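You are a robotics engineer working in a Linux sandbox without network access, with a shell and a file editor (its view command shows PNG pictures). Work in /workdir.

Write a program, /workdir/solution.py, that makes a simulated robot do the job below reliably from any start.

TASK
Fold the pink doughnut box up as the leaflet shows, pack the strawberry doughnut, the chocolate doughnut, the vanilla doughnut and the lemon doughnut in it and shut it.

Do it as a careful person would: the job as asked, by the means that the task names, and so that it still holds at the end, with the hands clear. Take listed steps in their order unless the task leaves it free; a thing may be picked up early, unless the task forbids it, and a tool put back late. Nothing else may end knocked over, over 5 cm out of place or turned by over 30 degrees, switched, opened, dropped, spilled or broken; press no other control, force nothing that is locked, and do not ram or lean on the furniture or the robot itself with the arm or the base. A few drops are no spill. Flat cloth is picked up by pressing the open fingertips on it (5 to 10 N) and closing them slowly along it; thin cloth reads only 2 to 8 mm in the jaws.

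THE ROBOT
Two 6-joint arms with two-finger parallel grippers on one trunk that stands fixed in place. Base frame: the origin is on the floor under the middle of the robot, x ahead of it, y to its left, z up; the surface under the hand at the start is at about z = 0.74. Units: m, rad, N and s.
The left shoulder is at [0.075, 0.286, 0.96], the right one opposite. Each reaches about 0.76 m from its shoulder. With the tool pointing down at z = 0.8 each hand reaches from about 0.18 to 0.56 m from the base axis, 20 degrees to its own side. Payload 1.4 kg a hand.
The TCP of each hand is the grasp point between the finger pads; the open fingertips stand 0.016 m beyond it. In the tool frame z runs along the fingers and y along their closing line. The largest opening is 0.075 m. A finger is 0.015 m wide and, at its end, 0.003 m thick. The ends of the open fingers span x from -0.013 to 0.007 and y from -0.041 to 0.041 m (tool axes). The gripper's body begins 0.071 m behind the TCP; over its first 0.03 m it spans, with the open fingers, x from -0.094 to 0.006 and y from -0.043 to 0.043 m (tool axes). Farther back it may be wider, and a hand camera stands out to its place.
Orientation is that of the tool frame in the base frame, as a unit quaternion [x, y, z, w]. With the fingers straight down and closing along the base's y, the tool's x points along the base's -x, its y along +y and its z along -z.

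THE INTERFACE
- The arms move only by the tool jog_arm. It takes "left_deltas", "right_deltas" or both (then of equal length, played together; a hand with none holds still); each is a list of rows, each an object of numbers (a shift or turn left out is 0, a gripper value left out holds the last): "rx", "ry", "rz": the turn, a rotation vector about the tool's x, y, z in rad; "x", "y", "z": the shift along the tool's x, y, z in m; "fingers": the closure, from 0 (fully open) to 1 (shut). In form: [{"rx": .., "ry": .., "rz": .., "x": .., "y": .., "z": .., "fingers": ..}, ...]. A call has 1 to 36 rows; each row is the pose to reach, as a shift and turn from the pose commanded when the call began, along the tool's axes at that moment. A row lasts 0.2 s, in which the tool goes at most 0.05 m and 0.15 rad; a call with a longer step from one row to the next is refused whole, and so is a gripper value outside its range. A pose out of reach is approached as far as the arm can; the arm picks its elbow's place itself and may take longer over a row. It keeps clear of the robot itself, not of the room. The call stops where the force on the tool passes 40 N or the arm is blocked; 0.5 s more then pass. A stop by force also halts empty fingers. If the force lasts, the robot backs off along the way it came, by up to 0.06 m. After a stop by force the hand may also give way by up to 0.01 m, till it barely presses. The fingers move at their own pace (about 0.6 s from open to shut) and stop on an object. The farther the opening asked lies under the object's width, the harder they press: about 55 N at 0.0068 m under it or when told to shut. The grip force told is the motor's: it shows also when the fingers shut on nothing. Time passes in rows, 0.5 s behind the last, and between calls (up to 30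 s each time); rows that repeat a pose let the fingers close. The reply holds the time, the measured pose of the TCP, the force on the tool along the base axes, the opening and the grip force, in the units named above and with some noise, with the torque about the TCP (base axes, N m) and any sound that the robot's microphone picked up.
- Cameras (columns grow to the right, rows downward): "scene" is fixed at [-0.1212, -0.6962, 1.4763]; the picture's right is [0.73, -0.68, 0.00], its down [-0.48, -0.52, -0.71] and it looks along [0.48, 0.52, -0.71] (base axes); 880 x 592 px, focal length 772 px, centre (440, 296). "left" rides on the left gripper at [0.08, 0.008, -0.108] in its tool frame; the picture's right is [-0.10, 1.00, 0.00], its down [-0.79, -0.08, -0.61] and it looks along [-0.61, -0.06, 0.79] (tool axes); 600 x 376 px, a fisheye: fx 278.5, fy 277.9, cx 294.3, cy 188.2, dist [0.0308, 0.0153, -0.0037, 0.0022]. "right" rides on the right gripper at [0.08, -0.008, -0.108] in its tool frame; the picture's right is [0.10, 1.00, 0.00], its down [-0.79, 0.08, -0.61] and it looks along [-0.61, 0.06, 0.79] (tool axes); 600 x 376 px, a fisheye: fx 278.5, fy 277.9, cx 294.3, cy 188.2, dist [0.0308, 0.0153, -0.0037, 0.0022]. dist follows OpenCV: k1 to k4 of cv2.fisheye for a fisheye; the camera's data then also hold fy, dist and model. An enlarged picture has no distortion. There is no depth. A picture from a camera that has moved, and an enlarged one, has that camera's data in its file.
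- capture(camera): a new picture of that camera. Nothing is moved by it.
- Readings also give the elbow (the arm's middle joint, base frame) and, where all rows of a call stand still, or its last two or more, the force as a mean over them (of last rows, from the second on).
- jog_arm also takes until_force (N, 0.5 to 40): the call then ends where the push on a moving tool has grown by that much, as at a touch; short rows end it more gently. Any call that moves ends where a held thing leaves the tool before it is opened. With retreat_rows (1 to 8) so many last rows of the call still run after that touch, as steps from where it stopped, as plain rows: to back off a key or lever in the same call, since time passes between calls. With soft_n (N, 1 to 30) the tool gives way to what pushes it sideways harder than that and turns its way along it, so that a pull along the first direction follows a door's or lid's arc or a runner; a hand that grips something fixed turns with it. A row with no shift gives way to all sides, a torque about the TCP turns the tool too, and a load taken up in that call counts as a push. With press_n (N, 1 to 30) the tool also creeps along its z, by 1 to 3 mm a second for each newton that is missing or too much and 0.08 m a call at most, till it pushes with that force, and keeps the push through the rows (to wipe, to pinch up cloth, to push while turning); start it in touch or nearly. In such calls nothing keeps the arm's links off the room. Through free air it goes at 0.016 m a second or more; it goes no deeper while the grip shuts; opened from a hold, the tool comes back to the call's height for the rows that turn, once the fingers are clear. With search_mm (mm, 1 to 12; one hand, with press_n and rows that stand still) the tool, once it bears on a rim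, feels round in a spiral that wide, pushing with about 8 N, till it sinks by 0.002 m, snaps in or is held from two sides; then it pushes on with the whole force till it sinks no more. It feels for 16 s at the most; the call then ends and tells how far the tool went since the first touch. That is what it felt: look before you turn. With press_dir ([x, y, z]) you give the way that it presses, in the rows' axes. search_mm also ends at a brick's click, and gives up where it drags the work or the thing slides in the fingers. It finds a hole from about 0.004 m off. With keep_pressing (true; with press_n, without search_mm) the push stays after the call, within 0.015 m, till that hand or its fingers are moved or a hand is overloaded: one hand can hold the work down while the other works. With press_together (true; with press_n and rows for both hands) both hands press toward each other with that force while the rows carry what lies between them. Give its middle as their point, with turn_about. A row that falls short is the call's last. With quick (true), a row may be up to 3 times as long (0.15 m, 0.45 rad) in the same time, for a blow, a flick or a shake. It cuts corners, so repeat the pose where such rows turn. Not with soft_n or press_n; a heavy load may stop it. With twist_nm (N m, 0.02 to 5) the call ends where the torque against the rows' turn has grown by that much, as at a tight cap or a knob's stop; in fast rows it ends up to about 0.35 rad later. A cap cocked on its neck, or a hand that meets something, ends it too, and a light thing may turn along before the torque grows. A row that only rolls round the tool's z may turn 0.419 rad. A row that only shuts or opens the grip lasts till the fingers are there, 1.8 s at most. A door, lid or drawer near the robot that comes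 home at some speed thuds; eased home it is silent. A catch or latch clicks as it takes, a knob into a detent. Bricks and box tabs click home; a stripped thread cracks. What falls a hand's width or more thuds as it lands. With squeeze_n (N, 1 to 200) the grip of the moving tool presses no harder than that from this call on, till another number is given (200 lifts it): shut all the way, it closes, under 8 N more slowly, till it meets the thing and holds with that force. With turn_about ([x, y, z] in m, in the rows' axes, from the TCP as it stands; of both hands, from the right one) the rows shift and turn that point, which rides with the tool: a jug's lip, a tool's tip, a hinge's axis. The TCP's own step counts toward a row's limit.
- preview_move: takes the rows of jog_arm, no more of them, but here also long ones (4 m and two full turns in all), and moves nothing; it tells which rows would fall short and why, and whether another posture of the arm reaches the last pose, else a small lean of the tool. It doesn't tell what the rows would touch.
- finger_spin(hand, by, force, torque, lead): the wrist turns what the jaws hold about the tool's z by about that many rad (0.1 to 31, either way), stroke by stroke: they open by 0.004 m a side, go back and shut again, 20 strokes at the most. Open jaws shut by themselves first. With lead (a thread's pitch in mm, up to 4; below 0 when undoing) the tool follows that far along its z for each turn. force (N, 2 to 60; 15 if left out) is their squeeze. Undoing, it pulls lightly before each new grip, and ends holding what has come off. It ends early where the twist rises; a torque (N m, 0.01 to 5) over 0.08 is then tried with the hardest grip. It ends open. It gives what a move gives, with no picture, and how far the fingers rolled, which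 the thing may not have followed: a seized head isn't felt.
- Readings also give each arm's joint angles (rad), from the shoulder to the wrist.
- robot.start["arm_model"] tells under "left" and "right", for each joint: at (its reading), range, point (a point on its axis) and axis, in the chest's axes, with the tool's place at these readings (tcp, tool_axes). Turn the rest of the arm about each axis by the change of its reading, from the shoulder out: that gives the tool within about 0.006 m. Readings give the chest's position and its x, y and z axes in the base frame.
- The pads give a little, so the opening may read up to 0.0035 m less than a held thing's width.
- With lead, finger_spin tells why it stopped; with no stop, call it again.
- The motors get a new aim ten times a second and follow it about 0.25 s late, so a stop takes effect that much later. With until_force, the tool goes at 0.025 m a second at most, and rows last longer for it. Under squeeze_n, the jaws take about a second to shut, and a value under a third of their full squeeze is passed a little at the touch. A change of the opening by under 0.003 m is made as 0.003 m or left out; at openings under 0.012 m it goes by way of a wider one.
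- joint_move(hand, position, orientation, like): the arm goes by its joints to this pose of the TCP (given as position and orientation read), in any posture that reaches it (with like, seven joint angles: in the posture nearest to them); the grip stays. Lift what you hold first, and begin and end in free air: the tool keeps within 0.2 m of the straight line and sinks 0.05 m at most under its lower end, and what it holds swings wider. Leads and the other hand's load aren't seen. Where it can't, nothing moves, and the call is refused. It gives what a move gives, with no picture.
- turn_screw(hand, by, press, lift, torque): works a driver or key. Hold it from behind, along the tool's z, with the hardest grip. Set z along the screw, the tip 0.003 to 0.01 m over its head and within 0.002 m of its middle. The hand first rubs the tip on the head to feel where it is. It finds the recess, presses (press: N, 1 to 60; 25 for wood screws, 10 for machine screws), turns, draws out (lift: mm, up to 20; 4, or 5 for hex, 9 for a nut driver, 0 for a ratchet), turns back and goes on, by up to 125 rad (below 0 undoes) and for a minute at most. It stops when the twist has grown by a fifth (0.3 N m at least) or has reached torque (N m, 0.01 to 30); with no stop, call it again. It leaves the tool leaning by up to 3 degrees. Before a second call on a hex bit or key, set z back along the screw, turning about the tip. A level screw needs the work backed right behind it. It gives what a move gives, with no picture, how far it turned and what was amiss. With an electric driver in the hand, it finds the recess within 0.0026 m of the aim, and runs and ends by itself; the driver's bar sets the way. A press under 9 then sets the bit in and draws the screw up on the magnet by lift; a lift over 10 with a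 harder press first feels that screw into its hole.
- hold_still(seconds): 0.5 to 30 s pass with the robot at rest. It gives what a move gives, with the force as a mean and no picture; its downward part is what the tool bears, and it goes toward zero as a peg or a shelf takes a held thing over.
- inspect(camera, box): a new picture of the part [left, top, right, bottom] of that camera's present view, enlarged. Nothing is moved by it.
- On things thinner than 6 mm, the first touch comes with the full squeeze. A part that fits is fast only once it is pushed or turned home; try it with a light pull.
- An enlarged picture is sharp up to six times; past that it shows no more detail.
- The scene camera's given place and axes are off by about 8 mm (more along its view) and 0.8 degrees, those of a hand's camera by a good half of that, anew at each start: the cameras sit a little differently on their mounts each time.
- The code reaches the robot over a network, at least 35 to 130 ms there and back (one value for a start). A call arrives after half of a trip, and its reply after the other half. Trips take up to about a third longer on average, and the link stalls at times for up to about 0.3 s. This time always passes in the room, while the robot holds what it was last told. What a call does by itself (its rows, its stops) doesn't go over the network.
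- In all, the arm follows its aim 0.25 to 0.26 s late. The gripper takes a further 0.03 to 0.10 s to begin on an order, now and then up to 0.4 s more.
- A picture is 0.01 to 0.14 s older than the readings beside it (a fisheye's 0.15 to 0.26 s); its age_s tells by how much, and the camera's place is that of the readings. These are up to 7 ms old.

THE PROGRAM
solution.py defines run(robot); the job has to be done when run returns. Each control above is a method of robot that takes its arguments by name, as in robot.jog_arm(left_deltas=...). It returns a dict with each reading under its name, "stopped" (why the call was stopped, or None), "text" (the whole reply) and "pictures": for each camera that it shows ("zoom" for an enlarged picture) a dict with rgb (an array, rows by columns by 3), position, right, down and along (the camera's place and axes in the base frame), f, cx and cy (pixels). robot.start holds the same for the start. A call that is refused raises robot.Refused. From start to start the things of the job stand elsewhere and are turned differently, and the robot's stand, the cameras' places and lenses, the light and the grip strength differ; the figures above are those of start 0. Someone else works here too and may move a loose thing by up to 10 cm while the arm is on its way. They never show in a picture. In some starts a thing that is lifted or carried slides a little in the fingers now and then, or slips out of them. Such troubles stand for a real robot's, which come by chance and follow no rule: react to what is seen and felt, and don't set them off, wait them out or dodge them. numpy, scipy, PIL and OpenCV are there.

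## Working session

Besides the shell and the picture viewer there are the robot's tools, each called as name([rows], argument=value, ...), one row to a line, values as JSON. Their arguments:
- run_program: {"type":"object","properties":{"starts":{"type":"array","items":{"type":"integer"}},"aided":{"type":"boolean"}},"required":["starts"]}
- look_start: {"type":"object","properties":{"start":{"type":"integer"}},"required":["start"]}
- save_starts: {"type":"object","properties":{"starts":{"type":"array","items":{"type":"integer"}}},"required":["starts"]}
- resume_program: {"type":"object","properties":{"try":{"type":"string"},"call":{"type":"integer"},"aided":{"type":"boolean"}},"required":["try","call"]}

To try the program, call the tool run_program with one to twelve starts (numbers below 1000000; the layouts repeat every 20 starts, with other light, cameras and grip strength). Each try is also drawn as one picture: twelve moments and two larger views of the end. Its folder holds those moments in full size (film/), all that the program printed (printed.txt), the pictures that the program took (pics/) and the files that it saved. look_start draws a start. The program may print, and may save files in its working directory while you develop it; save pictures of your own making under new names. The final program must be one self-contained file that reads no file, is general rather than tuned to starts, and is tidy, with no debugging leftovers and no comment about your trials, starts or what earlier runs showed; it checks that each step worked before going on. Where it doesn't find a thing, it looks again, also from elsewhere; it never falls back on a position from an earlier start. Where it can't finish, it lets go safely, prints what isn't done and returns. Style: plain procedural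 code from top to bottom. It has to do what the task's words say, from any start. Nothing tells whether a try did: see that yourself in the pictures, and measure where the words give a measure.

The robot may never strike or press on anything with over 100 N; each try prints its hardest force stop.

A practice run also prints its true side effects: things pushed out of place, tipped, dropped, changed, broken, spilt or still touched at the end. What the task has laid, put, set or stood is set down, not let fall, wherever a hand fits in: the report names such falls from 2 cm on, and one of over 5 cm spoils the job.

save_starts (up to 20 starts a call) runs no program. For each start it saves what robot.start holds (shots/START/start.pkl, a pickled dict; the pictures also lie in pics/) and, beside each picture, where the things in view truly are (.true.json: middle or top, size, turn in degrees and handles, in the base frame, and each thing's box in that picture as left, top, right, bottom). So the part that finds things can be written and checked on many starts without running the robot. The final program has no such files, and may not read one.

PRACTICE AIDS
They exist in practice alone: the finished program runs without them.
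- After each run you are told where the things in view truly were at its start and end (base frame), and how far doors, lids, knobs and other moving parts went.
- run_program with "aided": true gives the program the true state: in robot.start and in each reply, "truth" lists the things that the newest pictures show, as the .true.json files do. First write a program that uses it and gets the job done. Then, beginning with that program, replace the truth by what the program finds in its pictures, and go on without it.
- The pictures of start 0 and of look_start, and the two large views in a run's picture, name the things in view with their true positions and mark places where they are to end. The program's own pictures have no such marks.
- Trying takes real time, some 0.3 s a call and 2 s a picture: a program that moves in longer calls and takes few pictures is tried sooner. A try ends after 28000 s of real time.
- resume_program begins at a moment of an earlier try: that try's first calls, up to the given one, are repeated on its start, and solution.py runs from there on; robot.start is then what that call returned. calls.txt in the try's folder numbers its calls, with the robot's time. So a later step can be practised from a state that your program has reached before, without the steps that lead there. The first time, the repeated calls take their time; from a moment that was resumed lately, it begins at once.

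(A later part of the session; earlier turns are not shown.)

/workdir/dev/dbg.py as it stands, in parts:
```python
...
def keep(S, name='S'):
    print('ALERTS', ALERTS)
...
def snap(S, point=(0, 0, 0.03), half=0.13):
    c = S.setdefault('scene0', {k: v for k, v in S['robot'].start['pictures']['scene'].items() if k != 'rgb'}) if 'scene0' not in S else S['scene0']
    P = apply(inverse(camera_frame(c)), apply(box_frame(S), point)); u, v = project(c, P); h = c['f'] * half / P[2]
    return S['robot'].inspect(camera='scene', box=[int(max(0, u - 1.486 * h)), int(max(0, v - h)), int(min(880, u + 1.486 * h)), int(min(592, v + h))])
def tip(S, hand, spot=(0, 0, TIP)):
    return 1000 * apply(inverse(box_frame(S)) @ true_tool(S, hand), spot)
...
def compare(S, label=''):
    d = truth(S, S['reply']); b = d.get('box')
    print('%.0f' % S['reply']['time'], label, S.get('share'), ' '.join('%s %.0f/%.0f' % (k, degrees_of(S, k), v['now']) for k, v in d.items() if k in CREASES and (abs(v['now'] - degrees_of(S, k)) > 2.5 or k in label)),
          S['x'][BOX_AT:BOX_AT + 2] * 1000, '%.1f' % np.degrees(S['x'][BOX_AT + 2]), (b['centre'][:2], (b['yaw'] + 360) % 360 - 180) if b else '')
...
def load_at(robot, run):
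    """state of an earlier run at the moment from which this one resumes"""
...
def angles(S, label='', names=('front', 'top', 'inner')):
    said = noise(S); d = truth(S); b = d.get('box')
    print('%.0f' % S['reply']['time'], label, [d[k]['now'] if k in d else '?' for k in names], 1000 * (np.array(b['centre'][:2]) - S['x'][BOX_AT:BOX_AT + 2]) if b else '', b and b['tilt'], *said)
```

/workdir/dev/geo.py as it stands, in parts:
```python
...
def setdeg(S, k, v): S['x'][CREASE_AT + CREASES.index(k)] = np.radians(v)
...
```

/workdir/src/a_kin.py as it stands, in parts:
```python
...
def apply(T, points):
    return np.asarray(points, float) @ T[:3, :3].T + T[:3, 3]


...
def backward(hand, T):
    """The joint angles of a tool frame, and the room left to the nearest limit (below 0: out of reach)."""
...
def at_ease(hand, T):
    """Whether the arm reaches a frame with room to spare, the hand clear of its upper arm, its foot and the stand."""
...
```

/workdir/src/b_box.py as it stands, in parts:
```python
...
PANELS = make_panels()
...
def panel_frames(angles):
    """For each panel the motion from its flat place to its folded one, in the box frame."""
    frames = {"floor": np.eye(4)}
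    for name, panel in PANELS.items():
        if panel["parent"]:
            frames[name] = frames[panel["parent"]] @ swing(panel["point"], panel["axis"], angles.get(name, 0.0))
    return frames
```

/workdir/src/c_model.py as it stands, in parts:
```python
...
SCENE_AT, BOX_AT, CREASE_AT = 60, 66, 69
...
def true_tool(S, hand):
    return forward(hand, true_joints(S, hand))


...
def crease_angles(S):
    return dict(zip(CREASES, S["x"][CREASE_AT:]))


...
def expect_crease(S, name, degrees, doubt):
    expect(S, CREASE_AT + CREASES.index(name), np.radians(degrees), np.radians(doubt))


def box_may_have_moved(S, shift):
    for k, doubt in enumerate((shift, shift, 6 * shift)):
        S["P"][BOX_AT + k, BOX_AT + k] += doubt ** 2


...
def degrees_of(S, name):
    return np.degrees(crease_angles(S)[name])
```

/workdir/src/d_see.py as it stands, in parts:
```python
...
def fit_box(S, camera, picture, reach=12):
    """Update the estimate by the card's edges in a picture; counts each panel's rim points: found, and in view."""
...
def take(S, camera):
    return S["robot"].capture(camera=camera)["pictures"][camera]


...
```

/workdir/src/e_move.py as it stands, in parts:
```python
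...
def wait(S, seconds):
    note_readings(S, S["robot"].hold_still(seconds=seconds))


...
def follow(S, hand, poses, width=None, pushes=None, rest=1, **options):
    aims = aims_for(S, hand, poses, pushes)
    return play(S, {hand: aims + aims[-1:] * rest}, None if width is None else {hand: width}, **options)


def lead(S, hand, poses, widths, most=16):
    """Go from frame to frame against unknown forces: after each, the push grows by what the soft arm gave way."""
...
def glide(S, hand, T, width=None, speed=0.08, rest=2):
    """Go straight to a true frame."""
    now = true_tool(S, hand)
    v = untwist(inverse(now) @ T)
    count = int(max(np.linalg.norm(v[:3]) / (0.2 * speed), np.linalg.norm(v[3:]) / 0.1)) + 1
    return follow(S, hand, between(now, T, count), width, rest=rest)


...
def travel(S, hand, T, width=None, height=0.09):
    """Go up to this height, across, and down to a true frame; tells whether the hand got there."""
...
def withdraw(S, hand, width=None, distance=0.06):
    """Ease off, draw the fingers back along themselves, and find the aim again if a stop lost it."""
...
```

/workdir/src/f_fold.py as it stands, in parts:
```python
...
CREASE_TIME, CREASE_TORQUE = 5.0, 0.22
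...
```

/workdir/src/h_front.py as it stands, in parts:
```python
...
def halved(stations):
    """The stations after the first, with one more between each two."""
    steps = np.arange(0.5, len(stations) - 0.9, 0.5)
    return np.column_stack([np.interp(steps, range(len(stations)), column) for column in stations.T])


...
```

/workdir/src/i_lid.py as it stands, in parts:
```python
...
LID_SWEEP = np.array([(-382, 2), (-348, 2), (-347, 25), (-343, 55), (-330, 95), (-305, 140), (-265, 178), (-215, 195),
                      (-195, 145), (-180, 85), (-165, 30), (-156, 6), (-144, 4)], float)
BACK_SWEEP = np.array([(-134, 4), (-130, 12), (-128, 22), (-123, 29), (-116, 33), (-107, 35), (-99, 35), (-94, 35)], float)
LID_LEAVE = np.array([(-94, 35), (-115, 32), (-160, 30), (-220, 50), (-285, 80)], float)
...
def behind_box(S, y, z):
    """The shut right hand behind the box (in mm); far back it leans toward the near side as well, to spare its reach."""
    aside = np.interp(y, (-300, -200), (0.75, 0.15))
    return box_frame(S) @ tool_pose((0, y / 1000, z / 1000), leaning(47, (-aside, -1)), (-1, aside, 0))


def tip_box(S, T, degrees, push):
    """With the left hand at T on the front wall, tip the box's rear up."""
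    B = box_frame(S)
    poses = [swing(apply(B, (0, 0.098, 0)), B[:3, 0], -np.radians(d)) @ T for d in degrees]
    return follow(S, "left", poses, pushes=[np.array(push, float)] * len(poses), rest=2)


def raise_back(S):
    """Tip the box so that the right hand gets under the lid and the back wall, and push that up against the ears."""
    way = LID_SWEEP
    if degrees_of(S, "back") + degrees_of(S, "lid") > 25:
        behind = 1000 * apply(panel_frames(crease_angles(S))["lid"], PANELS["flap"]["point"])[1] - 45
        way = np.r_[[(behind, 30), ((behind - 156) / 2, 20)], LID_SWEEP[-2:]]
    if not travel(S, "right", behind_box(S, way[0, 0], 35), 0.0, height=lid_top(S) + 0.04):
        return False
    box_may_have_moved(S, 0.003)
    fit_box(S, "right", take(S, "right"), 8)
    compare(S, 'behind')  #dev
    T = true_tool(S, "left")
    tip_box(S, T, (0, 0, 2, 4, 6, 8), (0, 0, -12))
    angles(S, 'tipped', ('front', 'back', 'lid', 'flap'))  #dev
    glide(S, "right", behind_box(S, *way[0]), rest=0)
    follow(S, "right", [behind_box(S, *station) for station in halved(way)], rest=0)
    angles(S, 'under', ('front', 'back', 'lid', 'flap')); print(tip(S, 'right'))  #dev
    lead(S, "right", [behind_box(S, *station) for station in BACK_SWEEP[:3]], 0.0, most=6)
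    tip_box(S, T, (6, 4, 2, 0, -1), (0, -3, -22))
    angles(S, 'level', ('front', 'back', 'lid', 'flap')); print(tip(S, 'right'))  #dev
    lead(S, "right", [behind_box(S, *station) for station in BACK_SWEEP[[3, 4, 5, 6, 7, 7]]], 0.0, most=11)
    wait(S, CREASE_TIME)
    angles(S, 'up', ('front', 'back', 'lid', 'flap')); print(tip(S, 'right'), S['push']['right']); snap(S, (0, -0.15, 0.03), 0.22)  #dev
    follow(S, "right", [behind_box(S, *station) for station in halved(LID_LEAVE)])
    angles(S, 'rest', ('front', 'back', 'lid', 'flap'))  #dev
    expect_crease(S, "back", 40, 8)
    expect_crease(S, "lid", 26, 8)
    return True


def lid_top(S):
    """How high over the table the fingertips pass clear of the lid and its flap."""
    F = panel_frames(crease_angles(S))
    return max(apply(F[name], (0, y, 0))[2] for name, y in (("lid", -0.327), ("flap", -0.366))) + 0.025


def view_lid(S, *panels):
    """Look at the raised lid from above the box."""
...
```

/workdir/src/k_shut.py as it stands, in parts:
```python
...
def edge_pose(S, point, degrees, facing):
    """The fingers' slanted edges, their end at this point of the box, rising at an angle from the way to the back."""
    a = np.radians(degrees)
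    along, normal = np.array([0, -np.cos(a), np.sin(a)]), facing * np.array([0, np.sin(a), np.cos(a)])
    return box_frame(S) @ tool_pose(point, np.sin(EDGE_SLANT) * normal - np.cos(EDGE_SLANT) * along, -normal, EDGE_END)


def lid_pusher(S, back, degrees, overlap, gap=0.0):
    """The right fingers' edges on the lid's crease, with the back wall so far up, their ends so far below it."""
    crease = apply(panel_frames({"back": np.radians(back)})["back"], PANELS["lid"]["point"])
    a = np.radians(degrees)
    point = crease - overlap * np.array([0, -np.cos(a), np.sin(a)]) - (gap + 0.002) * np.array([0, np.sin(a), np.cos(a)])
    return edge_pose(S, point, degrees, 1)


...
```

```bash
cd /workdir && cat src/f_fold.py src/g_ears.py src/h_front.py
```

```text
# ---------------------------------------------------------------- folding a panel that lies on the table
# A crease keeps only a part of the angle at which it is held for some seconds, so each fold goes well past its mark.

CREASE_TIME, CREASE_TORQUE = 5.0, 0.22


def kept(degrees):
    """The angle to which a crease springs back from this one."""
    return max(0.0, 0.68 * (degrees - 17))


def panel_length(name):
    """How far the middle of a panel's free edge lies from its crease."""
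    return {"side": 0.0474, "inner": 0.0449, "flap": 0.0392}[name.split()[-1]]


def straddle_pose(H, side, inner, width, tilt, height=CARD / 2):
    """Jaws across the crease of frame H, the inner pad's tip so far out from it, the hand's top tilted inward."""
    R = folded(tilt)[:3, :3]
    return H @ tool_pose((inner, 0, height) + R[:, 0] * width / 2, -R[:, 2], (0, side, 0))


def straddle_push(H, down, inward, arm=0.0, lift=0.0):
    """A push down at `arm` inward of the fingertips' middle, one inward, and a torque that folds."""
    return np.r_[-down * UP - inward * H[:3, 0], -(arm * down + lift) * H[:3, 1]]


def about_crease(H, T, degrees):
    return H @ folded(degrees) @ inverse(H) @ T


def best_side(H):
    """Which way along the crease the hand's camera has to stand for the arm to be most at ease."""
    return max((1, -1), key=lambda side: min(backward("right", straddle_pose(H, side, 0, 0.05, tilt))[1]
                                             for tilt in (0, 20, 35)))


def widest_turn(H, T, most, push):
    """How far, up to `most`, the right hand can turn about the crease while it pushes."""
    for degrees in np.arange(most, 20, -2):
        q, room = backward("right", about_crease(H, T, degrees))
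        if room > 0.05 and room_at(q + push_torques("right", q, push) / STIFFNESS) > 0.04:
            return degrees
    return 20.0


def hover_at(S, name):
    """Bring the right hand over a crease and look at it from there."""
    for _ in range(3):
        H = crease_frame(S, name)
        travel(S, "right", straddle_pose(H, best_side(H), -0.02, 0.07, 0, 0.065), 0.07, height=0.065)
        box_may_have_moved(S, 0.003)
        seen = look(S, "right")
        compare(S, 'hover')  #dev
        if not seen:
            look(S, "scene")
        elif np.linalg.norm(crease_frame(S, name)[:3, 3] - H[:3, 3]) < 0.015:
            return True
    return False


def land(S, T, width):
    """Set the right hand's fingertips down lightly."""
    return (glide(S, "right", shifted(T, 0.012 * UP), width)
            and follow(S, "right", between(true_tool(S, "right"), T, 2) + [T], pushes=[0 * UP, 0 * UP, -5 * UP]))


def bite(S, name, most):
    """Press one fingertip into the crease, close the other on the panel's edge, and turn both about the crease."""
    H, angle = crease_frame(S, name), degrees_of(S, name)
    side, flat = best_side(H), angle < 6
    edge = apply(folded(angle), (panel_length(name), 0, -CARD / 2))[0]
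    inner, tilt, share = (0.001, -3.6, 0.7) if flat else (-0.001, -2.0, 1.0)
    width = edge - inner
    if not (land(S, straddle_pose(H, side, inner - 0.008, width + 0.012, 0.85 * tilt), width + 0.012)
            and follow(S, "right", [straddle_pose(H, side, inner - 0.002, width, tilt)] * 3,
                       (width + 0.006, width), pushes=[-5 * UP] * 3, rest=0)):
        return withdraw(S, "right")
    middle = tip_of(inverse(H) @ true_tool(S, "right"))[0]
    H = H @ frame(p=(middle + S["width"]["right"] / 2 - edge - 0.001, 0, 0))
    T = straddle_pose(H, side, inner, width, tilt)
    pressing = [straddle_push(H, down, inward, share * width / 2) for down, inward in ((12, 0), (28, 0), (28, 6))]
    if follow(S, "right", [T] * 6, [width] * 4 + [width - 0.004], pushes=pressing + pressing[-1:] * 3, rest=0):
        trace(S, 'shut', name)  #dev
        turns = np.linspace(0, widest_turn(H, T, most, -20 * UP), 7)[1:]
        pushes = [straddle_push(H, 28 - d / 5, 6 - d / 8, width / 2 * np.cos(np.radians(d)), CREASE_TORQUE) for d in turns]
        if follow(S, "right", [about_crease(H, T, d) for d in turns], pushes=pushes, rest=0):
            trace(S, 'turned %.0f' % turns[-1], name)  #dev
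            wait(S, CREASE_TIME - 1)
            trace(S, 'held', name)  #dev
        expect_crease(S, name, kept(angle + turns[-1]), 10)
    withdraw(S, "right", width + np.array([-0.004, -0.004, 0.003, 0.009, 0.015]))


def raise_edge(S, name, degrees, most=44):
    """Bite till the panel stays at least so far up."""
    for _ in range(7):
        if not hover_at(S, name):
            return False
        if degrees_of(S, name) >= degrees:
            return True
        bite(S, name, most)
    return False


def clamp(S, name, depth=0.012):
    """Close the jaws on the faces of a panel that stands part way up, which brings it upright."""
    H, angle = crease_frame(S, name), degrees_of(S, name)
    side, tilt = best_side(H), -np.clip(50 - angle, 3, 18)
    edge = apply(folded(angle), (panel_length(name), 0, -CARD / 2))
    rise = max(0.0, edge[0] * np.sin(np.radians(-tilt)) - 0.001)
    inner = rise / np.tan(np.radians(angle)) - 0.002
    gap = edge[0] - inner + 0.014
    if not land(S, straddle_pose(H, side, inner - 0.006, gap, -3, CARD / 2 + 0.5 * rise), gap):
        return False
    widths = np.r_[gap - 0.008, np.linspace(gap - 0.014, PINCH, 7)]
    shares = np.minimum(widths / 0.025, 1)
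    poses = [straddle_pose(H, side, share * (inner + CARD / 2) - CARD / 2, max(width, CARD), share * tilt,
                           share * (rise + CARD / 2) + (1 - share) * depth) for width, share in zip(widths, shares)]
    done = follow(S, "right", poses, widths, pushes=[-9 * share * UP for share in shares], rest=2)
    trace(S, 'clamped', name)  #dev
    return done and 0.0012 < S["width"]["right"] < 0.005


def note_held_box(S, name):
    """The upright panel lies between the jaws: move the estimate of the box there."""
    H = crease_frame(S, name)
    T = inverse(H) @ true_tool(S, "right")
    tip = tip_of(T)
    S["x"][BOX_AT:BOX_AT + 2] += (tip[0] - tip[2] * T[0, 2] / T[2, 2]) * H[:2, 0]
    box_may_have_moved(S, 0.003)


def drag_box(S, hand, goal):
    """Slide the box, held by a wall, to this place and turn."""
    T = true_tool(S, hand)
    end = on_table(*goal) @ inverse(box_frame(S)) @ T
    count = int(max(np.linalg.norm(end[:3, 3] - T[:3, 3]) / 0.012, abs(goal[2] - S["x"][BOX_AT + 2]) / 0.04)) + 2
    follow(S, hand, between(T, end, count), pushes=[-3 * UP] * count, rest=4)
    B = true_tool(S, hand) @ inverse(T) @ box_frame(S)
    S["x"][BOX_AT:BOX_AT + 3] = B[0, 3], B[1, 3], np.arctan2(B[1, 0], B[0, 0])
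    box_may_have_moved(S, 0.004)


def overfold_side(S, name):
    """Turn the held side far inward, let its crease set, and let go of it upright."""
    H = crease_frame(S, name)
    side = np.sign(true_tool(S, "right")[:3, 0] @ H[:3, 1])
    T = straddle_pose(H, side, -CARD / 2, CARD, 0, 0.013)
    push = straddle_push(H, 3, 0, lift=CREASE_TORQUE)
    turns = np.linspace(0, widest_turn(H, T, 54, push), 9)
    if follow(S, "right", [about_crease(H, T, d) for d in turns], pushes=[push] * 9):
        trace(S, 'over %.0f' % turns[-1], name)  #dev
        wait(S, CREASE_TIME + 2)
        follow(S, "right", [about_crease(H, T, d) for d in np.r_[turns[-2::-1], -4]])
    expect_crease(S, name, kept(90 + turns[-1]), 6)
    follow(S, "right", [true_tool(S, "right")] * 2, (0.01, 0.02), rest=0)
    withdraw(S, "right")


def fold_side(S, name, goal=None):
    """Fold a side up; with a goal, use it as the handle by which the box is brought there."""
    for _ in range(4):
        if not raise_edge(S, name, 33):
            return False
        if degrees_of(S, name) > 76:
            return True
        if clamp(S, name):
            note_held_box(S, name)
            if goal is not None:
                drag_box(S, "right", goal)
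            overfold_side(S, name)
        else:
            expect_crease(S, name, degrees_of(S, name) + 5, 10)
            withdraw(S, "right", 0.05)
    return False


# ---------------------------------------------------------------- holding the box down, and folding the ears

def leaning(degrees, toward):
    """The fingers' direction when the hand's top leans so far toward this level direction."""
    return -np.cos(np.radians(degrees)) * UP - np.sin(np.radians(degrees)) * unit(np.r_[toward[:2], 0.0])


def hold_down(S, hand, T, width, force):
    """Press the fingertips on the card, and leave them so."""
    return (travel(S, hand, shifted(T, 0.02 * UP), width)
            and follow(S, hand, between(true_tool(S, hand), T, 3) + [T] * 2,
                       pushes=[-share * force * UP for share in (0, 0, 0.3, 0.7, 1)]))


def end_grip(S, name, side, degrees):
    """Jaws on an ear's faces from above; the hand's camera stands beyond its end (side 1) or its crease (-1)."""
    F = crease_frame(S, name, degrees)
    down = -np.sign(F[2, 1])
    return F @ tool_pose((0.037 + 0.01 * side, -0.003 * down, 0), (0, down, 0), (side, 0, 0))


def roll_ear(S, name):
    """Take an ear from above, turn it far inward, let its crease set, and let go of it square to its side."""
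    turns = np.linspace(degrees_of(S, name), 154, 21)
    side = max((1, -1), key=lambda side: min(backward("right", end_grip(S, name, side, d))[1] for d in turns))
    travel(S, "right", shifted(end_grip(S, name, side, turns[0]), 0.04 * UP), 0.024, height=0.075)
    if not look(S, "right"):
        return False
    compare(S, name)  #dev
    T = end_grip(S, name, side, degrees_of(S, name))
    if (glide(S, "right", T @ frame(p=(0, 0, -0.025)), rest=0) and glide(S, "right", T, rest=1)
            and follow(S, "right", [T] * 2, PINCH) and S["width"]["right"] > 0.0012):
        trace(S, 'gripped', name)  #dev
        if follow(S, "right", [end_grip(S, name, side, d) for d in turns]):
            trace(S, 'rolled', name)  #dev
            wait(S, CREASE_TIME)
            follow(S, "right", [end_grip(S, name, side, d) for d in np.linspace(turns[-1], 90, 9)], rest=0)
        expect_crease(S, name, 88, 8)
    follow(S, "right", [true_tool(S, "right")] * 2, 0.016, rest=0)
    withdraw(S, "right", distance=0.045)
    return True


def fold_ears(S):
    """Fold the four ears in, while the left hand holds the blank by its front end."""
    for side, x in (("far", -0.07), ("near", 0.04)):
        T = box_frame(S) @ tool_pose((x, 0.178, CARD), leaning(42, (0, 1)), (-1, 0, 0))
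        hold_down(S, "left", T, 0.0, 12)
        for name in (side + " back ear", side + " front ear"):
            roll_ear(S, name)
        if side == "far":
            travel(S, "right", shifted(end_grip(S, "near back ear", -1, 0), 0.04 * UP), 0.024, height=0.075)
        withdraw(S, "left")


# ---------------------------------------------------------------- the front wall

# The left hand's way over the front wall: its inner fingertip's y and z and its opening in mm, and its lean in degrees.
SWEEP = np.array([(206, 4, 0, 40), (186, 4, 0, 40), (184, 17, 0, 40), (179, 35, 0, 40), (168, 52, 0, 40),
                  (153, 65, 0, 40), (137, 74, 10, 40), (120, 80, 22, 40), (101, 84, 35, 40), (84, 83, 47, 40),
                  (73, 76, 55, 40), (66, 66, 56, 40), (62, 55, 53, 32)], float)
# And on down, astride the wall, with the downward push in N.
CATCH = np.array([(63, 43, 46, 24, 6), (65, 31, 39, 17, 9), (68, 21, 34, 12, 12), (75, 15, 26, 10, 12)], float)
DESCENT = np.array([(76, 8, 24, 0, 13), (78, 4, 22, 0, 15), (83, 4, 16, 0, 11), (86, 4, 12.5, 0, 8)], float)


def front_pose(S, y, z, width, lean):
    """The left hand across the front wall (in mm): it leans outward or, to leave room, toward the near side."""
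    T = tool_pose((0.004, y / 1000, z / 1000), leaning(lean, (0, 1)), (-1, 0, 0), (0, 0, 0))
    corner = np.array([0.005, -np.sign(T[1, 1]) * width / 2000, TIP])
    return box_frame(S) @ T @ frame(turn((0, -1, 0), np.radians(30 * (1 - lean / 40)))) @ frame(p=-corner)


def halved(stations):
    """The stations after the first, with one more between each two."""
    steps = np.arange(0.5, len(stations) - 0.9, 0.5)
    return np.column_stack([np.interp(steps, range(len(stations)), column) for column in stations.T])


def push_down_astride(S, stations):
    for *station, down in stations:
        if not follow(S, "left", [front_pose(S, *station)] * 2, station[2] / 1000, [-down * UP] * 2):
            return False
        ftrace(S, '%d %d' % tuple(station[:2]))  #dev
    return True


def sweep_front(S):
    """Lift the front wall by its lip, curl its inner wall over the ears, and end astride both."""
    if not travel(S, "left", front_pose(S, 206, 35, 0, 40), 0.0):
        return False
    box_may_have_moved(S, 0.002)
    look(S, "left")
    compare(S, 'front')  #dev
    stations = halved(SWEEP)
    if not (glide(S, "left", front_pose(S, *SWEEP[0]))
            and lead(S, "left", [front_pose(S, *station) for station in stations], stations[:, 2] / 1000)
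            and push_down_astride(S, CATCH)):
        return False
    for name, degrees, doubt in (("front", 90.5, 1), ("top", 30, 12), ("inner", 120, 6),
                                 ("near side", 86, 2), ("far side", 86, 2)):
        expect_crease(S, name, degrees, doubt)
    return True


def draw_box(S, goal):
    """Slide the box by its front wall to this place and turn, and go down astride that wall."""
    start, poses = S["x"][BOX_AT:BOX_AT + 3].copy(), []
    height = 1000 * (tip_of(true_tool(S, "left"))[2] - TABLE)
    for share in np.r_[np.linspace(0, 1, 9), 1]:
        S["x"][BOX_AT:BOX_AT + 3] = start + share * (goal - start)
        poses.append(front_pose(S, 78, height, 20, 10 * (1 - share)))
    S["push"]["left"] = -3 * UP
    lead(S, "left", poses, 0.02, most=8)
    ftrace(S, 'drawn')  #dev
    return push_down_astride(S, DESCENT) and tip_of(true_tool(S, "left"))[2] < TABLE + 0.015


def press_tabs(S):
    """Press on the front wall's top with the right hand, the left one setting the inner wall, till both tabs click."""
    def pose(y, z):
        return box_frame(S) @ tool_pose((0.062, y, z), leaning(24, (1, -1)), (-0.5, -1, 0), (-0.003, 0, TIP))

    S["clicks"] = 0
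    expect_crease(S, "top", 50, 10)
    box_may_have_moved(S, 0.007)
    travel(S, "right", pose(0.03, 0.075), 0.0, height=0.07)
    for _ in range(3):
        glide(S, "right", pose(0.088, 0.075))
        box_may_have_moved(S, 0.002)
        look(S, "right")
        compare(S, 'press')  #dev
        glide(S, "right", pose(0.089, 0.063))
        settle(S, "right", pose(0.089, 0.061))
        if follow(S, "right", [pose(0.089, 0.052)] * 8, pushes=-np.outer((3, 6, 10, 15, 20, 24, 27, 27), UP)):
            print(tip(S, 'right'), S['reply']['right_wrist_force'], end=' '); angles(S)  #dev
            for width in (0.006, 0.0125, 0.006, 0.016):
                if S["clicks"] < 2:
                    play(S, {"left": [S["aim"]["left"]] * 4}, {"left": width})
                    angles(S, width)  #dev
        withdraw(S, "right", distance=0.025)
        expect_crease(S, "top", 75, 8)
        expect_crease(S, "inner", 103, 8)
        if S["clicks"] >= 2:
            break
    travel(S, "right", pose(-0.05, 0.1), height=0.07)
    return S["clicks"] >= 2


def hold_floor(S):
    T = box_frame(S) @ tool_pose((0, -0.05, CARD), leaning(25, (0, -1)), (0, -1, 0))
    return hold_down(S, "right", T, 0.07, 22)
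```

```bash
cd /workdir && cat dev/dbg.py dev/geo.py dev/off.py dev/exp27.py dev/exp31.py dev/exp32.py mk.sh
```

```text
# ---- dev helpers
import pickle
np.set_printoptions(precision=1, suppress=True, linewidth=200)
def keep(S, name='S'):
    print('ALERTS', ALERTS)
    pickle.dump({k: v for k, v in S.items() if k not in ('robot', 'reply', 'dbg', 'dbg2')}, open(name + '.pkl', 'wb'))
def truth(S, r=None):
    r = r or S['robot'].capture(camera='scene')
    d = {}
    for t in r.get('truth', []):
        n = t['name'].replace('pink doughnut box', '').strip() or 'box'
        n = n.replace('right', 'near').replace('left', 'far').replace(' wall', '').replace('wall ', '').replace('lid ', '')
        d[n] = t
    return d
def tell(S, label='', r=None):
    d = truth(S, r)
    b = d.get('box')
    print('%.0f' % S['reply']['time'], label, {k: v['now'] for k, v in d.items() if abs(v.get('now', 0)) > 0.5},
          (b['centre'], round((b['yaw'] + 360) % 360 - 180, 1), b['tilt']) if b else '')
    return d
def snap(S, point=(0, 0, 0.03), half=0.13):
    c = S.setdefault('scene0', {k: v for k, v in S['robot'].start['pictures']['scene'].items() if k != 'rgb'}) if 'scene0' not in S else S['scene0']
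    P = apply(inverse(camera_frame(c)), apply(box_frame(S), point)); u, v = project(c, P); h = c['f'] * half / P[2]
    return S['robot'].inspect(camera='scene', box=[int(max(0, u - 1.486 * h)), int(max(0, v - h)), int(min(880, u + 1.486 * h)), int(min(592, v + h))])
def tip(S, hand, spot=(0, 0, TIP)):
    return 1000 * apply(inverse(box_frame(S)) @ true_tool(S, hand), spot)
def BP(S, point, fingers, front, spot=(0.0, 0.0, TIP)):
    return box_frame(S) @ tool_pose(np.array(point) / 1000, fingers, front, spot)
def lean(degrees, toward):
    """finger direction when the hand's top leans toward this horizontal direction"""
    a = np.radians(degrees)
    return -np.cos(a) * UP - np.sin(a) * unit(np.r_[toward, 0.0])
def init_truth(S):
    t = truth(S, S['robot'].start)['box']
    for k, (v, s) in enumerate(zip((*t['centre'][:2], np.radians((t['yaw'] + 360) % 360 - 180)), (0.01, 0.01, 0.03))):
        expect(S, BOX_AT + k, v, s)
PARK = {'left': np.array([-0.3, 0.1, 1.5, 1.4, 0, 0]), 'right': np.array([-0.3, 0.1, 1.5, 1.4, 0, 0])}
def calibrate(S):
    for h in HANDS:
        print(h, share_found(fit_box(S, h, S['robot'].start['pictures'][h], 40)))
    print('scene', share_found(fit_box(S, 'scene', S['robot'].start['pictures']['scene'], 28)))
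    for h, s in (('left', 1), ('right', -1)):
        o = 'left' if h == 'right' else 'right'
        swing_arms(S, {o: PARK[o]})
        for k, (p, f, x) in enumerate((((0, 60 * s, 130), lean(20, (0, s)), (-1, 0, 0)), ((-30, 60 * s, 90), lean(30, (-1, s)), (0, s, 0)), ((20, 40 * s, 80), lean(30, (.3, s)), (.7, s, 0)), ((-60, 40 * s, 70), lean(25, (-1, s * .5)), (-1, -.2 * s, 0)))):
            q, room = backward(h, BP(S, p, f, x))
            if room < 0.05:
                print('no reach', h, k); continue
            swing_arms(S, {h: q}, {h: 0.075 if k < 3 else 0.0}); learn_friction(S, h)
            before = tip(S, h)
            print(h, k, 'miss', before - p, '%.2f' % share_found(fit_box(S, h, take(S, h), 28)), tip(S, h) - before, fit_fingertips(S, h) if k in (1, 3) else '')
        print(arm_errors(S, h)[:12] * 1000, S['drag'][h] * [[1000], [1]])
    print(S['x'][BOX_AT:BOX_AT + 3] * 1000)
def load(robot, path):
    S = pickle.load(open('/workdir/runs/' + path, 'rb')); S['robot'] = robot; S['reply'] = robot.start
    S.setdefault('push', {h: np.zeros(3) for h in HANDS}); S.setdefault('astray', set()); S.setdefault('clicks', 0); S.setdefault('aimed width', dict(S['width']))
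    return S
def cal2(S):
    S['scene0'] = {k: v for k, v in S['robot'].start['pictures']['scene'].items() if k != 'rgb'}
    calibrate(S)
LOG = []; ALERTS = []
_note = note_readings
def note_readings(S, reply):
    _note(S, reply)
    if 'short' in reply.get('text', ''): print('TEXT', [l[:5] + l[52:170] for l in reply['text'].split('\n') if 'short' in l]); ALERTS.append('%.0f short' % reply['time'])
    if reply.get('stopped'): ALERTS.append('%.0f %s' % (reply['time'], reply['stopped'][:70]))
    if len(S['aim']) == 2:
        LOG.append({'reply': {k: v for k, v in reply.items() if k not in ('pictures', 'text')}, **{k: {h: np.copy(S[k][h]) for h in HANDS} for k in ('aim', 'q', 'way', 'push')}, 'x': S['x'].copy()})
        pickle.dump(LOG, open('log.pkl', 'wb'))
def wrench(S, h):
    q = S['q'][h]; T, points, axes = arm_chain(h, q)
    J = np.c_[np.cross(axes, apply(T, (0, 0, TIP)) - points), axes]
    return np.linalg.solve(J, STIFFNESS * (S['aim'][h] - q))
def swing_arms(S, goals, widths=None):
    for h, q in goals.items(): travel(S, h, forward(h, q), widths and widths[h])
def trace(S, label, name=None, hand='right'):
    d = truth(S, S['reply']); b = d.get('box'); out = ['%.0f' % S['reply']['time'], label]
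    if name:
        w = S['width'][hand]; T = inverse(crease_frame(S, name)) @ true_tool(S, hand)
        out += ['w %.1f' % (w * 1000), S['reply'][hand + '_gripper_force'], 1000 * apply(T, (0, 0, TIP)), S['reply'][hand + '_wrist_force'], d[name]['now'] if name in d else '?']
    if b: out += [1000 * (np.array(b['centre'][:2]) - S['x'][BOX_AT:BOX_AT + 2]), '%.0f' % ((b['yaw'] + 360) % 360 - 180 - np.degrees(S['x'][BOX_AT + 2]))]
    print(*out)
def compare(S, label=''):
    d = truth(S, S['reply']); b = d.get('box')
    print('%.0f' % S['reply']['time'], label, S.get('share'), ' '.join('%s %.0f/%.0f' % (k, degrees_of(S, k), v['now']) for k, v in d.items() if k in CREASES and (abs(v['now'] - degrees_of(S, k)) > 2.5 or k in label)),
          S['x'][BOX_AT:BOX_AT + 2] * 1000, '%.1f' % np.degrees(S['x'][BOX_AT + 2]), (b['centre'][:2], (b['yaw'] + 360) % 360 - 180) if b else '')
def _blob():
    B = [(0.082, 0, -0.113, 0.026), (0.05, 0, -0.12, 0.014), (0.02, 0, -0.12, 0.014)]
    B += [(x, y, -0.09, 0.02) for x in (-0.075, -0.044, -0.013) for y in (-0.04, -0.013, 0.013, 0.04)]
    B += [(-0.044, 0, z, 0.036) for z in (-0.12, -0.145, -0.17, -0.195)]
    return np.array(B)
BLOB = _blob()
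def spheres(hand, q, w):
    T, points, axes = arm_chain(hand, q)
    F = [(x, s * (w / 2 + r), z, r) for s in (1, -1) for z, r, xs in ((0.013, 0.002, (0.003, -0.011)), (0.0, 0.003, (0.002, -0.012, -0.024)), (-0.015, 0.005, (0, -0.018, -0.036)), (-0.035, 0.008, (-0.003, -0.027, -0.052)), (-0.055, 0.012, (-0.007, -0.037, -0.067))) for x in xs]
    B = np.r_[BLOB, F]
    arm = [np.r_[a + t * (b - a), r] for a, b, r in zip(points[1:4], points[2:5], (0.066, 0.056, 0.042)) for t in np.linspace(0, 1, 8)]
    return np.r_[np.c_[apply(T, B[:, :3]), B[:, 3]], arm]
def clearance(qs, ws):
    A, B = (spheres(h, qs[h], ws[h]) for h in HANDS)
    D = np.linalg.norm(A[:, None, :3] - B[None, :, :3], axis=2) - A[:, None, 3] - B[None, :, 3]
    return D.min(), np.unravel_index(D.argmin(), D.shape)
_play = play
def play(S, aims, widths=None, **options):
    n = max(len(r) for r in aims.values())
    c = min(clearance({h: (aims[h][min(k, len(aims[h]) - 1)] if h in aims else S['q'][h]) + arm_errors(S, h)[:6] for h in HANDS}, S['width']) for k in range(n))
    if c[0] < 0.005: print('CLEARANCE %.0f' % (1000 * c[0]), [int(i) for i in c[1]])
    return _play(S, aims, widths, **options)
def ftrace(S, label):
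    d = truth(S); b = d.get('box'); T = inverse(box_frame(S)) @ true_tool(S, 'left'); w = S['width']['left']
    tips = sorted([1000 * apply(T, (0.005, k * w / 2, TIP))[1:] for k in (1, -1)], key=lambda p: p[0])
    print(label, *tips, S['reply']['left_gripper_force'], [round(d[k]['now']) if k in d else '?' for k in ('front', 'top', 'inner')], 1000 * (np.array(b['centre'][:2]) - S['x'][BOX_AT:BOX_AT + 2]), (b['yaw'] + 360) % 360 - 180, b['tilt'])
def load_at(robot, run):
    """state of an earlier run at the moment from which this one resumes"""
    S = load(robot, run + '/S.pkl')
    L = pickle.load(open('/workdir/runs/' + run + '/log.pkl', 'rb'))
    e = min(L, key=lambda e: abs(e['reply']['time'] - robot.start['time']))
    print('resumed at', e['reply']['time'], robot.start['time'])
    for k in ('aim', 'q', 'way', 'push'): S[k] = {h: np.copy(e[k][h]) for h in HANDS}
    S['x'] = e['x'].copy(); S['width'] = {h: e['reply'][h + '_grip_width'] for h in HANDS}; S['astray'] = set()
    return S
def noise(S):
    return [l[:200] for l in S['reply']['text'].split('\n') if not l.startswith(('left', 'right', 'chest', 'time', 'stops'))]
def set_truth(S, doubt=3):
    d = truth(S)
    for k, v in d.items():
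        if k in CREASES: expect_crease(S, k, v['now'], doubt)
    b = d['box']
    for k, (v, s) in enumerate(zip((*b['centre'][:2], np.radians((b['yaw'] + 360) % 360 - 180)), (0.003, 0.003, 0.02))):
        expect(S, BOX_AT + k, v, s)
def angles(S, label='', names=('front', 'top', 'inner')):
    said = noise(S); d = truth(S); b = d.get('box')
    print('%.0f' % S['reply']['time'], label, [d[k]['now'] if k in d else '?' for k in names], 1000 * (np.array(b['centre'][:2]) - S['x'][BOX_AT:BOX_AT + 2]) if b else '', b and b['tilt'], *said)
from solution import *
def mk(x, y, **deg):
    S = {'x': np.r_[ARM_GUESS, ARM_GUESS, np.zeros(6), x, y, 0, np.zeros(len(CREASES))]}
    for k in ('near side', 'far side', 'near front ear', 'far front ear', 'near back ear', 'far back ear', 'front', 'top', 'inner'): deg.setdefault(k.replace(' ', '_'), 89.5)
    for k, v in deg.items(): S['x'][CREASE_AT + CREASES.index(k.replace('_', ' '))] = np.radians(v)
    return S
def setdeg(S, k, v): S['x'][CREASE_AT + CREASES.index(k)] = np.radians(v)
def hand_points(w):
    P = []
    for z in np.arange(0.016, -0.072, -0.004):
        t = np.interp(-z, [-0.016, -0.007, 0, 0.012, 0.028, 0.048, 0.071], [0.0017, 0.0032, 0.0044, 0.0069, 0.0135, 0.022, 0.028])
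        lo = np.interp(-z, [-0.016, 0.071], [-0.010, -0.094])
        for x in np.linspace(lo, 0.005, 8):
            for s in (1, -1): P += [(x, s * w / 2, z), (x, s * (w / 2 + t * (0.4 + 0.6 * (x - lo) / (0.005 - lo))), z)]
    P += [(x, y, z) for x in np.linspace(-0.094, 0.006, 8) for y in np.linspace(-0.043, 0.043, 9) for z in (-0.071, -0.085, -0.1)]
    P += [(0.082 + a, b, -0.113 + c) for a in (-0.02, 0.02) for b in (-0.02, 0.02) for c in (-0.02, 0.02)]
    return np.array(P)
def card_gap(S, T, w, names):
    """least distance from the hand to these panels (below 0: it passes through)"""
    P = apply(inverse(box_frame(S)) @ T, hand_points(w)); F = panel_frames(crease_angles(S)); out = {}
    for n in names:
        L = apply(inverse(F[n]), P); normals, offsets = sides_of(PANELS[n]['outline'])
        d2 = (L[:, :2] @ normals.T - offsets).max(axis=1); dz = L[:, 2] - CARD / 2
        ins = d2 < 0
        if ins.any() and dz[ins].min() < 0 < dz[ins].max(): out[n] = -min(-dz[ins].min(), dz[ins].max()) - CARD / 2
        else: out[n] = np.hypot(np.maximum(d2, 0), dz).min() - CARD / 2
    return out
def stand_gap(hand, q, w=0.02):
    A = spheres(hand, q, w)[:47]
    return (np.hypot(np.hypot(np.maximum(A[:,0]-0.15,0), np.maximum(A[:,2]-0.893,0)), np.maximum(np.abs(A[:,1])-0.43,0)) - A[:,3]).min()
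def spans(ok, xs):
    out, a = [], None
    for o, x in zip(list(ok) + [False], list(xs) + [None]):
        if o and a is None: a = x
        if o: b = x
        if not o and a is not None: out.append('%d-%d' % (a, b)); a = None
    return ','.join(out) or '-'
def depth_gap(S, T, w, names):
    """gap between each finger (or the body) and the panels, by the side of the card on which most of it lies"""
    H = hand_points(w); P = apply(inverse(box_frame(S)) @ T, H); F = panel_frames(crease_angles(S)); out = 1.0
    groups = [(H[:, 2] > -0.0705) & (H[:, 1] > 0), (H[:, 2] > -0.0705) & (H[:, 1] < 0), H[:, 2] <= -0.0705]
    for n in names:
        L = apply(inverse(F[n]), P); normals, offsets = sides_of(PANELS[n]['outline'])
        d2 = (L[:, :2] @ normals.T - offsets).max(axis=1); dz = L[:, 2] - CARD / 2
        for g in groups:
            ins = g & (d2 < 0)
            if ins.any(): out = min(out, max(max(dz[ins].min(), -dz[ins].max()) - CARD / 2, d2[ins].min()))
            out = min(out, np.hypot(np.maximum(d2[g], 0), np.maximum(np.abs(dz[g]) - CARD / 2, 0)).min())
    return out
def seg(p,a,b):
    t=np.clip((p-a)@(b-a)/((b-a)@(b-a)),0,1); return np.linalg.norm(p-a-np.multiply.outer(t,b-a),axis=-1)
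BODY=np.array([(x,y,z) for x in (-0.094,0.006) for y in (-0.043,0.043) for z in (-0.071,-0.1)])
def own_gap(hand,q):
    T,points,axes=arm_chain(hand,q)
    cam=apply(T,(0.08,0,-0.108)); body=apply(T,BODY)
    foot=points[0]-0.1*UP
    g=min(seg(cam,points[1],points[2])-0.08, seg(body,points[1],points[2]).min()-0.082, seg(cam,foot,points[0])-0.105, seg(body,foot,points[0]).min()-0.082)
    st=lambda p,r: np.hypot(np.maximum(p[...,0]-0.15,0),np.maximum(p[...,2]-0.893,0)).min()-r
    return min(g, st(cam,0.03), st(body,0.02))
# offline helpers: replay looks
from solution import *
import json, glob, sys, copy, time
from PIL import Image
def pic(path):
    d = json.load(open(path[:-4] + '.json')); d = {k: (np.array(v) if isinstance(v, list) else v) for k, v in d.items()}
    d['rgb'] = np.array(Image.open(path).convert('RGB')); return d
def state_at(run, path):
    S = pickle.load(open('runs/%s/S.pkl' % run, 'rb')); L = pickle.load(open('runs/%s/log.pkl' % run, 'rb')); p = pic(path)
    h = 'left' if 'left' in path else 'right'
    if 'scene' in path: e = L[-1]
    else: e = min(L, key=lambda e: np.linalg.norm((tool_read(e['reply'], h) @ S['mount'][h])[:3, 3] - p['position']))
    for k in ('aim', 'q', 'way', 'push', 'x'): S[k] = copy.deepcopy(e[k])
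    S['reply'] = e['reply']
    return S, p
def draw(S, p, out, k=2):
    im = cv2.resize(p['rgb'], None, fx=k, fy=k)[..., ::-1].copy(); px, w, shown, panel = S['dbg']
    for q, a, s in zip(px, w, shown):
        if s: cv2.circle(im, (int((q[0] + .5) * k), int((q[1] + .5) * k)), 2, (0, 200, 0) if a > .3 else (0, 0, 255), -1)
    cv2.imwrite(out, im)
def run(robot):
    S = load(robot, '030_start2/S.pkl')
    print(sweep_front(S))
    withdraw(S, 'right')
    travel(S, 'right', box_frame(S) @ tool_pose((0.03, -0.05, 0.08), leaning(25, (0, -1)), (0, -1, 0)), 0.0, height=0.07)
    print(draw_box(S, np.array([0.35, -0.14, 0.0])))
    ok = press_tabs(S)
    angles(S, 'end')
    if ok:
        follow(S, 'left', [true_tool(S, 'left')] * 4, 0.005)
        raise_back(S)
    keep(S)
def run(robot):
    S = load(robot, '045_start2/S.pkl')
    expect_crease(S, 'back', 40, 3); expect_crease(S, 'lid', 26, 4)
    for name, degrees, doubt in (("front", 90.3, 0.2), ("near side", 89, 0.5), ("far side", 89, 0.5)):
        expect_crease(S, name, degrees, doubt)
    print(fold_lid_parts(S))
    angles(S, '', ('near wing', 'far wing', 'flap', 'lid', 'back')); snap(S, (0, -0.15, 0.1), 0.2)
    keep(S)
def run(robot):
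    S = load_at(robot, '048_start2')
    for k, v in (('near wing', 90), ('back', 19), ('lid', 21), ('flap', 81)): expect_crease(S, k, v, 4)
    view_lid(S)
    drag_box(S, 'left', (0.345, S['x'][BOX_AT + 1], -0.17))
    view_lid(S)
    raise_back(S)
    view_lid(S)
    withdraw(S, 'left', np.array([0.012, 0.02, 0.024, 0.024, 0.024]), 0.08)
    angles(S, 'let go', ('front', 'top', 'inner', 'near side', 'back', 'lid'))
    keep(S, 'S1'); print('CALLS', S['reply']['time'])
    shut_lid(S)
    travel(S, 'right', tool_pose((0.3, -0.4, 0.95), -UP, (-1, -0.3, 0)))
    angles(S, 'end', ('front', 'top', 'inner', 'near side', 'back', 'lid', 'flap')); snap(S, (0, 0, 0.03), 0.13)
    keep(S)
#!/bin/sh
cd /workdir; cat src/[a-y]_*.py dev/dbg.py "$@" > solution.py; python3 -c "import solution"
```

```bash
cd /workdir && python3 - <<'E'
import re
p='src/i_lid.py'; s=open(p).read()
old=s[s.index('def raise_back(S):'):s.index('def lid_top(S):')]
new='''def about_lid_crease(S, radius, directions):
    """Points (y, z) of the box at this distance from the lid's crease, in directions that rise from the back."""
    crease = apply(panel_frames(crease_angles(S))["back"], PANELS["lid"]["point"])[1:]
    return crease + radius * np.c_[-np.cos(np.radians(directions)), np.sin(np.radians(directions))]


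def lid_direction(S):
    return degrees_of(S, "back") + degrees_of(S, "lid")


def raise_back(S):
    """Get the right hand under the lid and the back wall, tipping the box if that lies flat, and push the wall up."""
    way, tilts = LID_SWEEP, np.array([0, 0, 2, 4, 6, 8]) * (degrees_of(S, "back") < 12)
    if lid_direction(S) > 25:
        under = lid_direction(S) - 12
        way = 1000 * np.r_[about_lid_crease(S, 0.225, [under]),
                           about_lid_crease(S, 0.16, np.linspace(under, max(under, 70), 4))]
        way = np.r_[way, LID_SWEEP[-4:]]
    if not travel(S, "right", behind_box(S, way[0, 0], max(way[0, 1], 35)), 0.0, height=lid_top(S) + 0.04):
        return False
    box_may_have_moved(S, 0.003)
    fit_box(S, "right", take(S, "right"), 8)
    compare(S, 'behind')  #dev
    T = true_tool(S, "left")
    tip_box(S, T, tilts, (0, 0, -12))
    angles(S, 'tipped', ('front', 'back', 'lid', 'flap'))  #dev
    glide(S, "right", behind_box(S, *way[0]), rest=0)
    follow(S, "right", [behind_box(S, *station) for station in halved(way)], rest=0)
    angles(S, 'under', ('front', 'back', 'lid', 'flap')); print(tip(S, 'right'))  #dev
    lead(S, "right", [behind_box(S, *station) for station in BACK_SWEEP[:3]], 0.0, most=6)
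    tip_box(S, T, np.r_[tilts[-2:0:-1], -1], (0, -3, -22))
    angles(S, 'level', ('front', 'back', 'lid', 'flap')); print(tip(S, 'right'))  #dev
    lead(S, "right", [behind_box(S, *station) for station in BACK_SWEEP[[3, 4, 5, 6, 7, 7]]], 0.0, most=11)
    wait(S, CREASE_TIME)
    angles(S, 'up', ('front', 'back', 'lid', 'flap')); print(tip(S, 'right'), S['push']['right']); snap(S, (0, -0.15, 0.03), 0.22)  #dev
    follow(S, "right", [behind_box(S, *station) for station in halved(LID_LEAVE)])
    angles(S, 'rest', ('front', 'back', 'lid', 'flap'))  #dev
    expect_crease(S, "back", 40, 8)
    expect_crease(S, "lid", 26, 8)
    return True


'''
open(p,'w').write(s.replace(old,new))
E
cat > dev/exp33.py <<'E'
def run(robot):
    S = load_at(robot, '048_start2')
    for k, v in (('near wing', 90), ('back', 19), ('lid', 21), ('flap', 81)): expect_crease(S, k, v, 4)
    drag_box(S, 'left', (0.36, S['x'][BOX_AT + 1], 0.0))
    view_lid(S)
    raise_back(S)
    view_lid(S)
    drag_box(S, 'left', (0.345, S['x'][BOX_AT + 1], -0.17))
    view_lid(S)
    withdraw(S, 'left', np.array([0.012, 0.02, 0.024, 0.024, 0.024]), 0.08)
    angles(S, 'let go', ('front', 'top', 'inner', 'near side', 'back', 'lid'))
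    snap(S, (0, -0.05, 0.08), 0.2)
    keep(S)
E
./mk.sh dev/exp33.py
cat > a.py <<'E'
from dev.geo import *
for place in ((0.345,-0.14,-0.17),(0.345,-0.14,0),(0.36,-0.14,0),(0.36,-0.205,0),(0.345,-0.205,0),(0.345,-0.205,-0.17),(0.33,-0.205,0), (0.33,-0.205,0.17)):
    S=mk(*place[:2],back=19,lid=21); S['x'][BOX_AT+2]=place[2]
    way=1000*np.r_[about_lid_crease(S,0.225,[28]),about_lid_crease(S,0.16,np.linspace(28,70,4))]
    way=np.r_[way,LID_SWEEP[-4:],BACK_SWEEP,LID_LEAVE]
    f=lambda Ts:''.join('.' if at_ease('right',T) else 'r' if backward('right',T)[1]<0.07 else 'b' for T in Ts)
    print(place,f([behind_box(S,*w) for w in way]),f([behind_box(S,*w) for w in LID_SWEEP]),end=' ')
    setdeg(S,'back',40)
    print(f([edge_pose(S,np.r_[0,p-0.06*np.array([0.276,0.961])],106,1) for p in about_lid_crease(S,0.182,np.linspace(40,106,8))]), f([lid_pusher(S,b,106,0.014) for b in (30,50,70,90)]), f([lid_pusher(S,90,d,0.025) for d in np.linspace(106,187,10)]))
E
python3 a.py
```

```text
(0.345, -0.14, -0.17) .b...................b bbbbb........ rr...... .... ..........
(0.345, -0.14, 0) ...................... ............. rrrr.... .... ..........
(0.36, -0.14, 0) ...................... ............. rrrr.... .... ..........
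(0.36, -0.205, 0) ....r................. ......rrr.... rrrrrr.. .... ..........
(0.345, -0.205, 0) ....r................. ......rrr.... rrrrrr.. .... ..........
(0.345, -0.205, -0.17) .b...................b bbbbb..r..... rrrrr... .... ..........
(0.33, -0.205, 0) ....r................. ......rr..... rrrrrr.. r... ..........
(0.33, -0.205, 0.17) r.rrr................. rrrrrrrrr.... rrrrrrrr rrrr r.........
```

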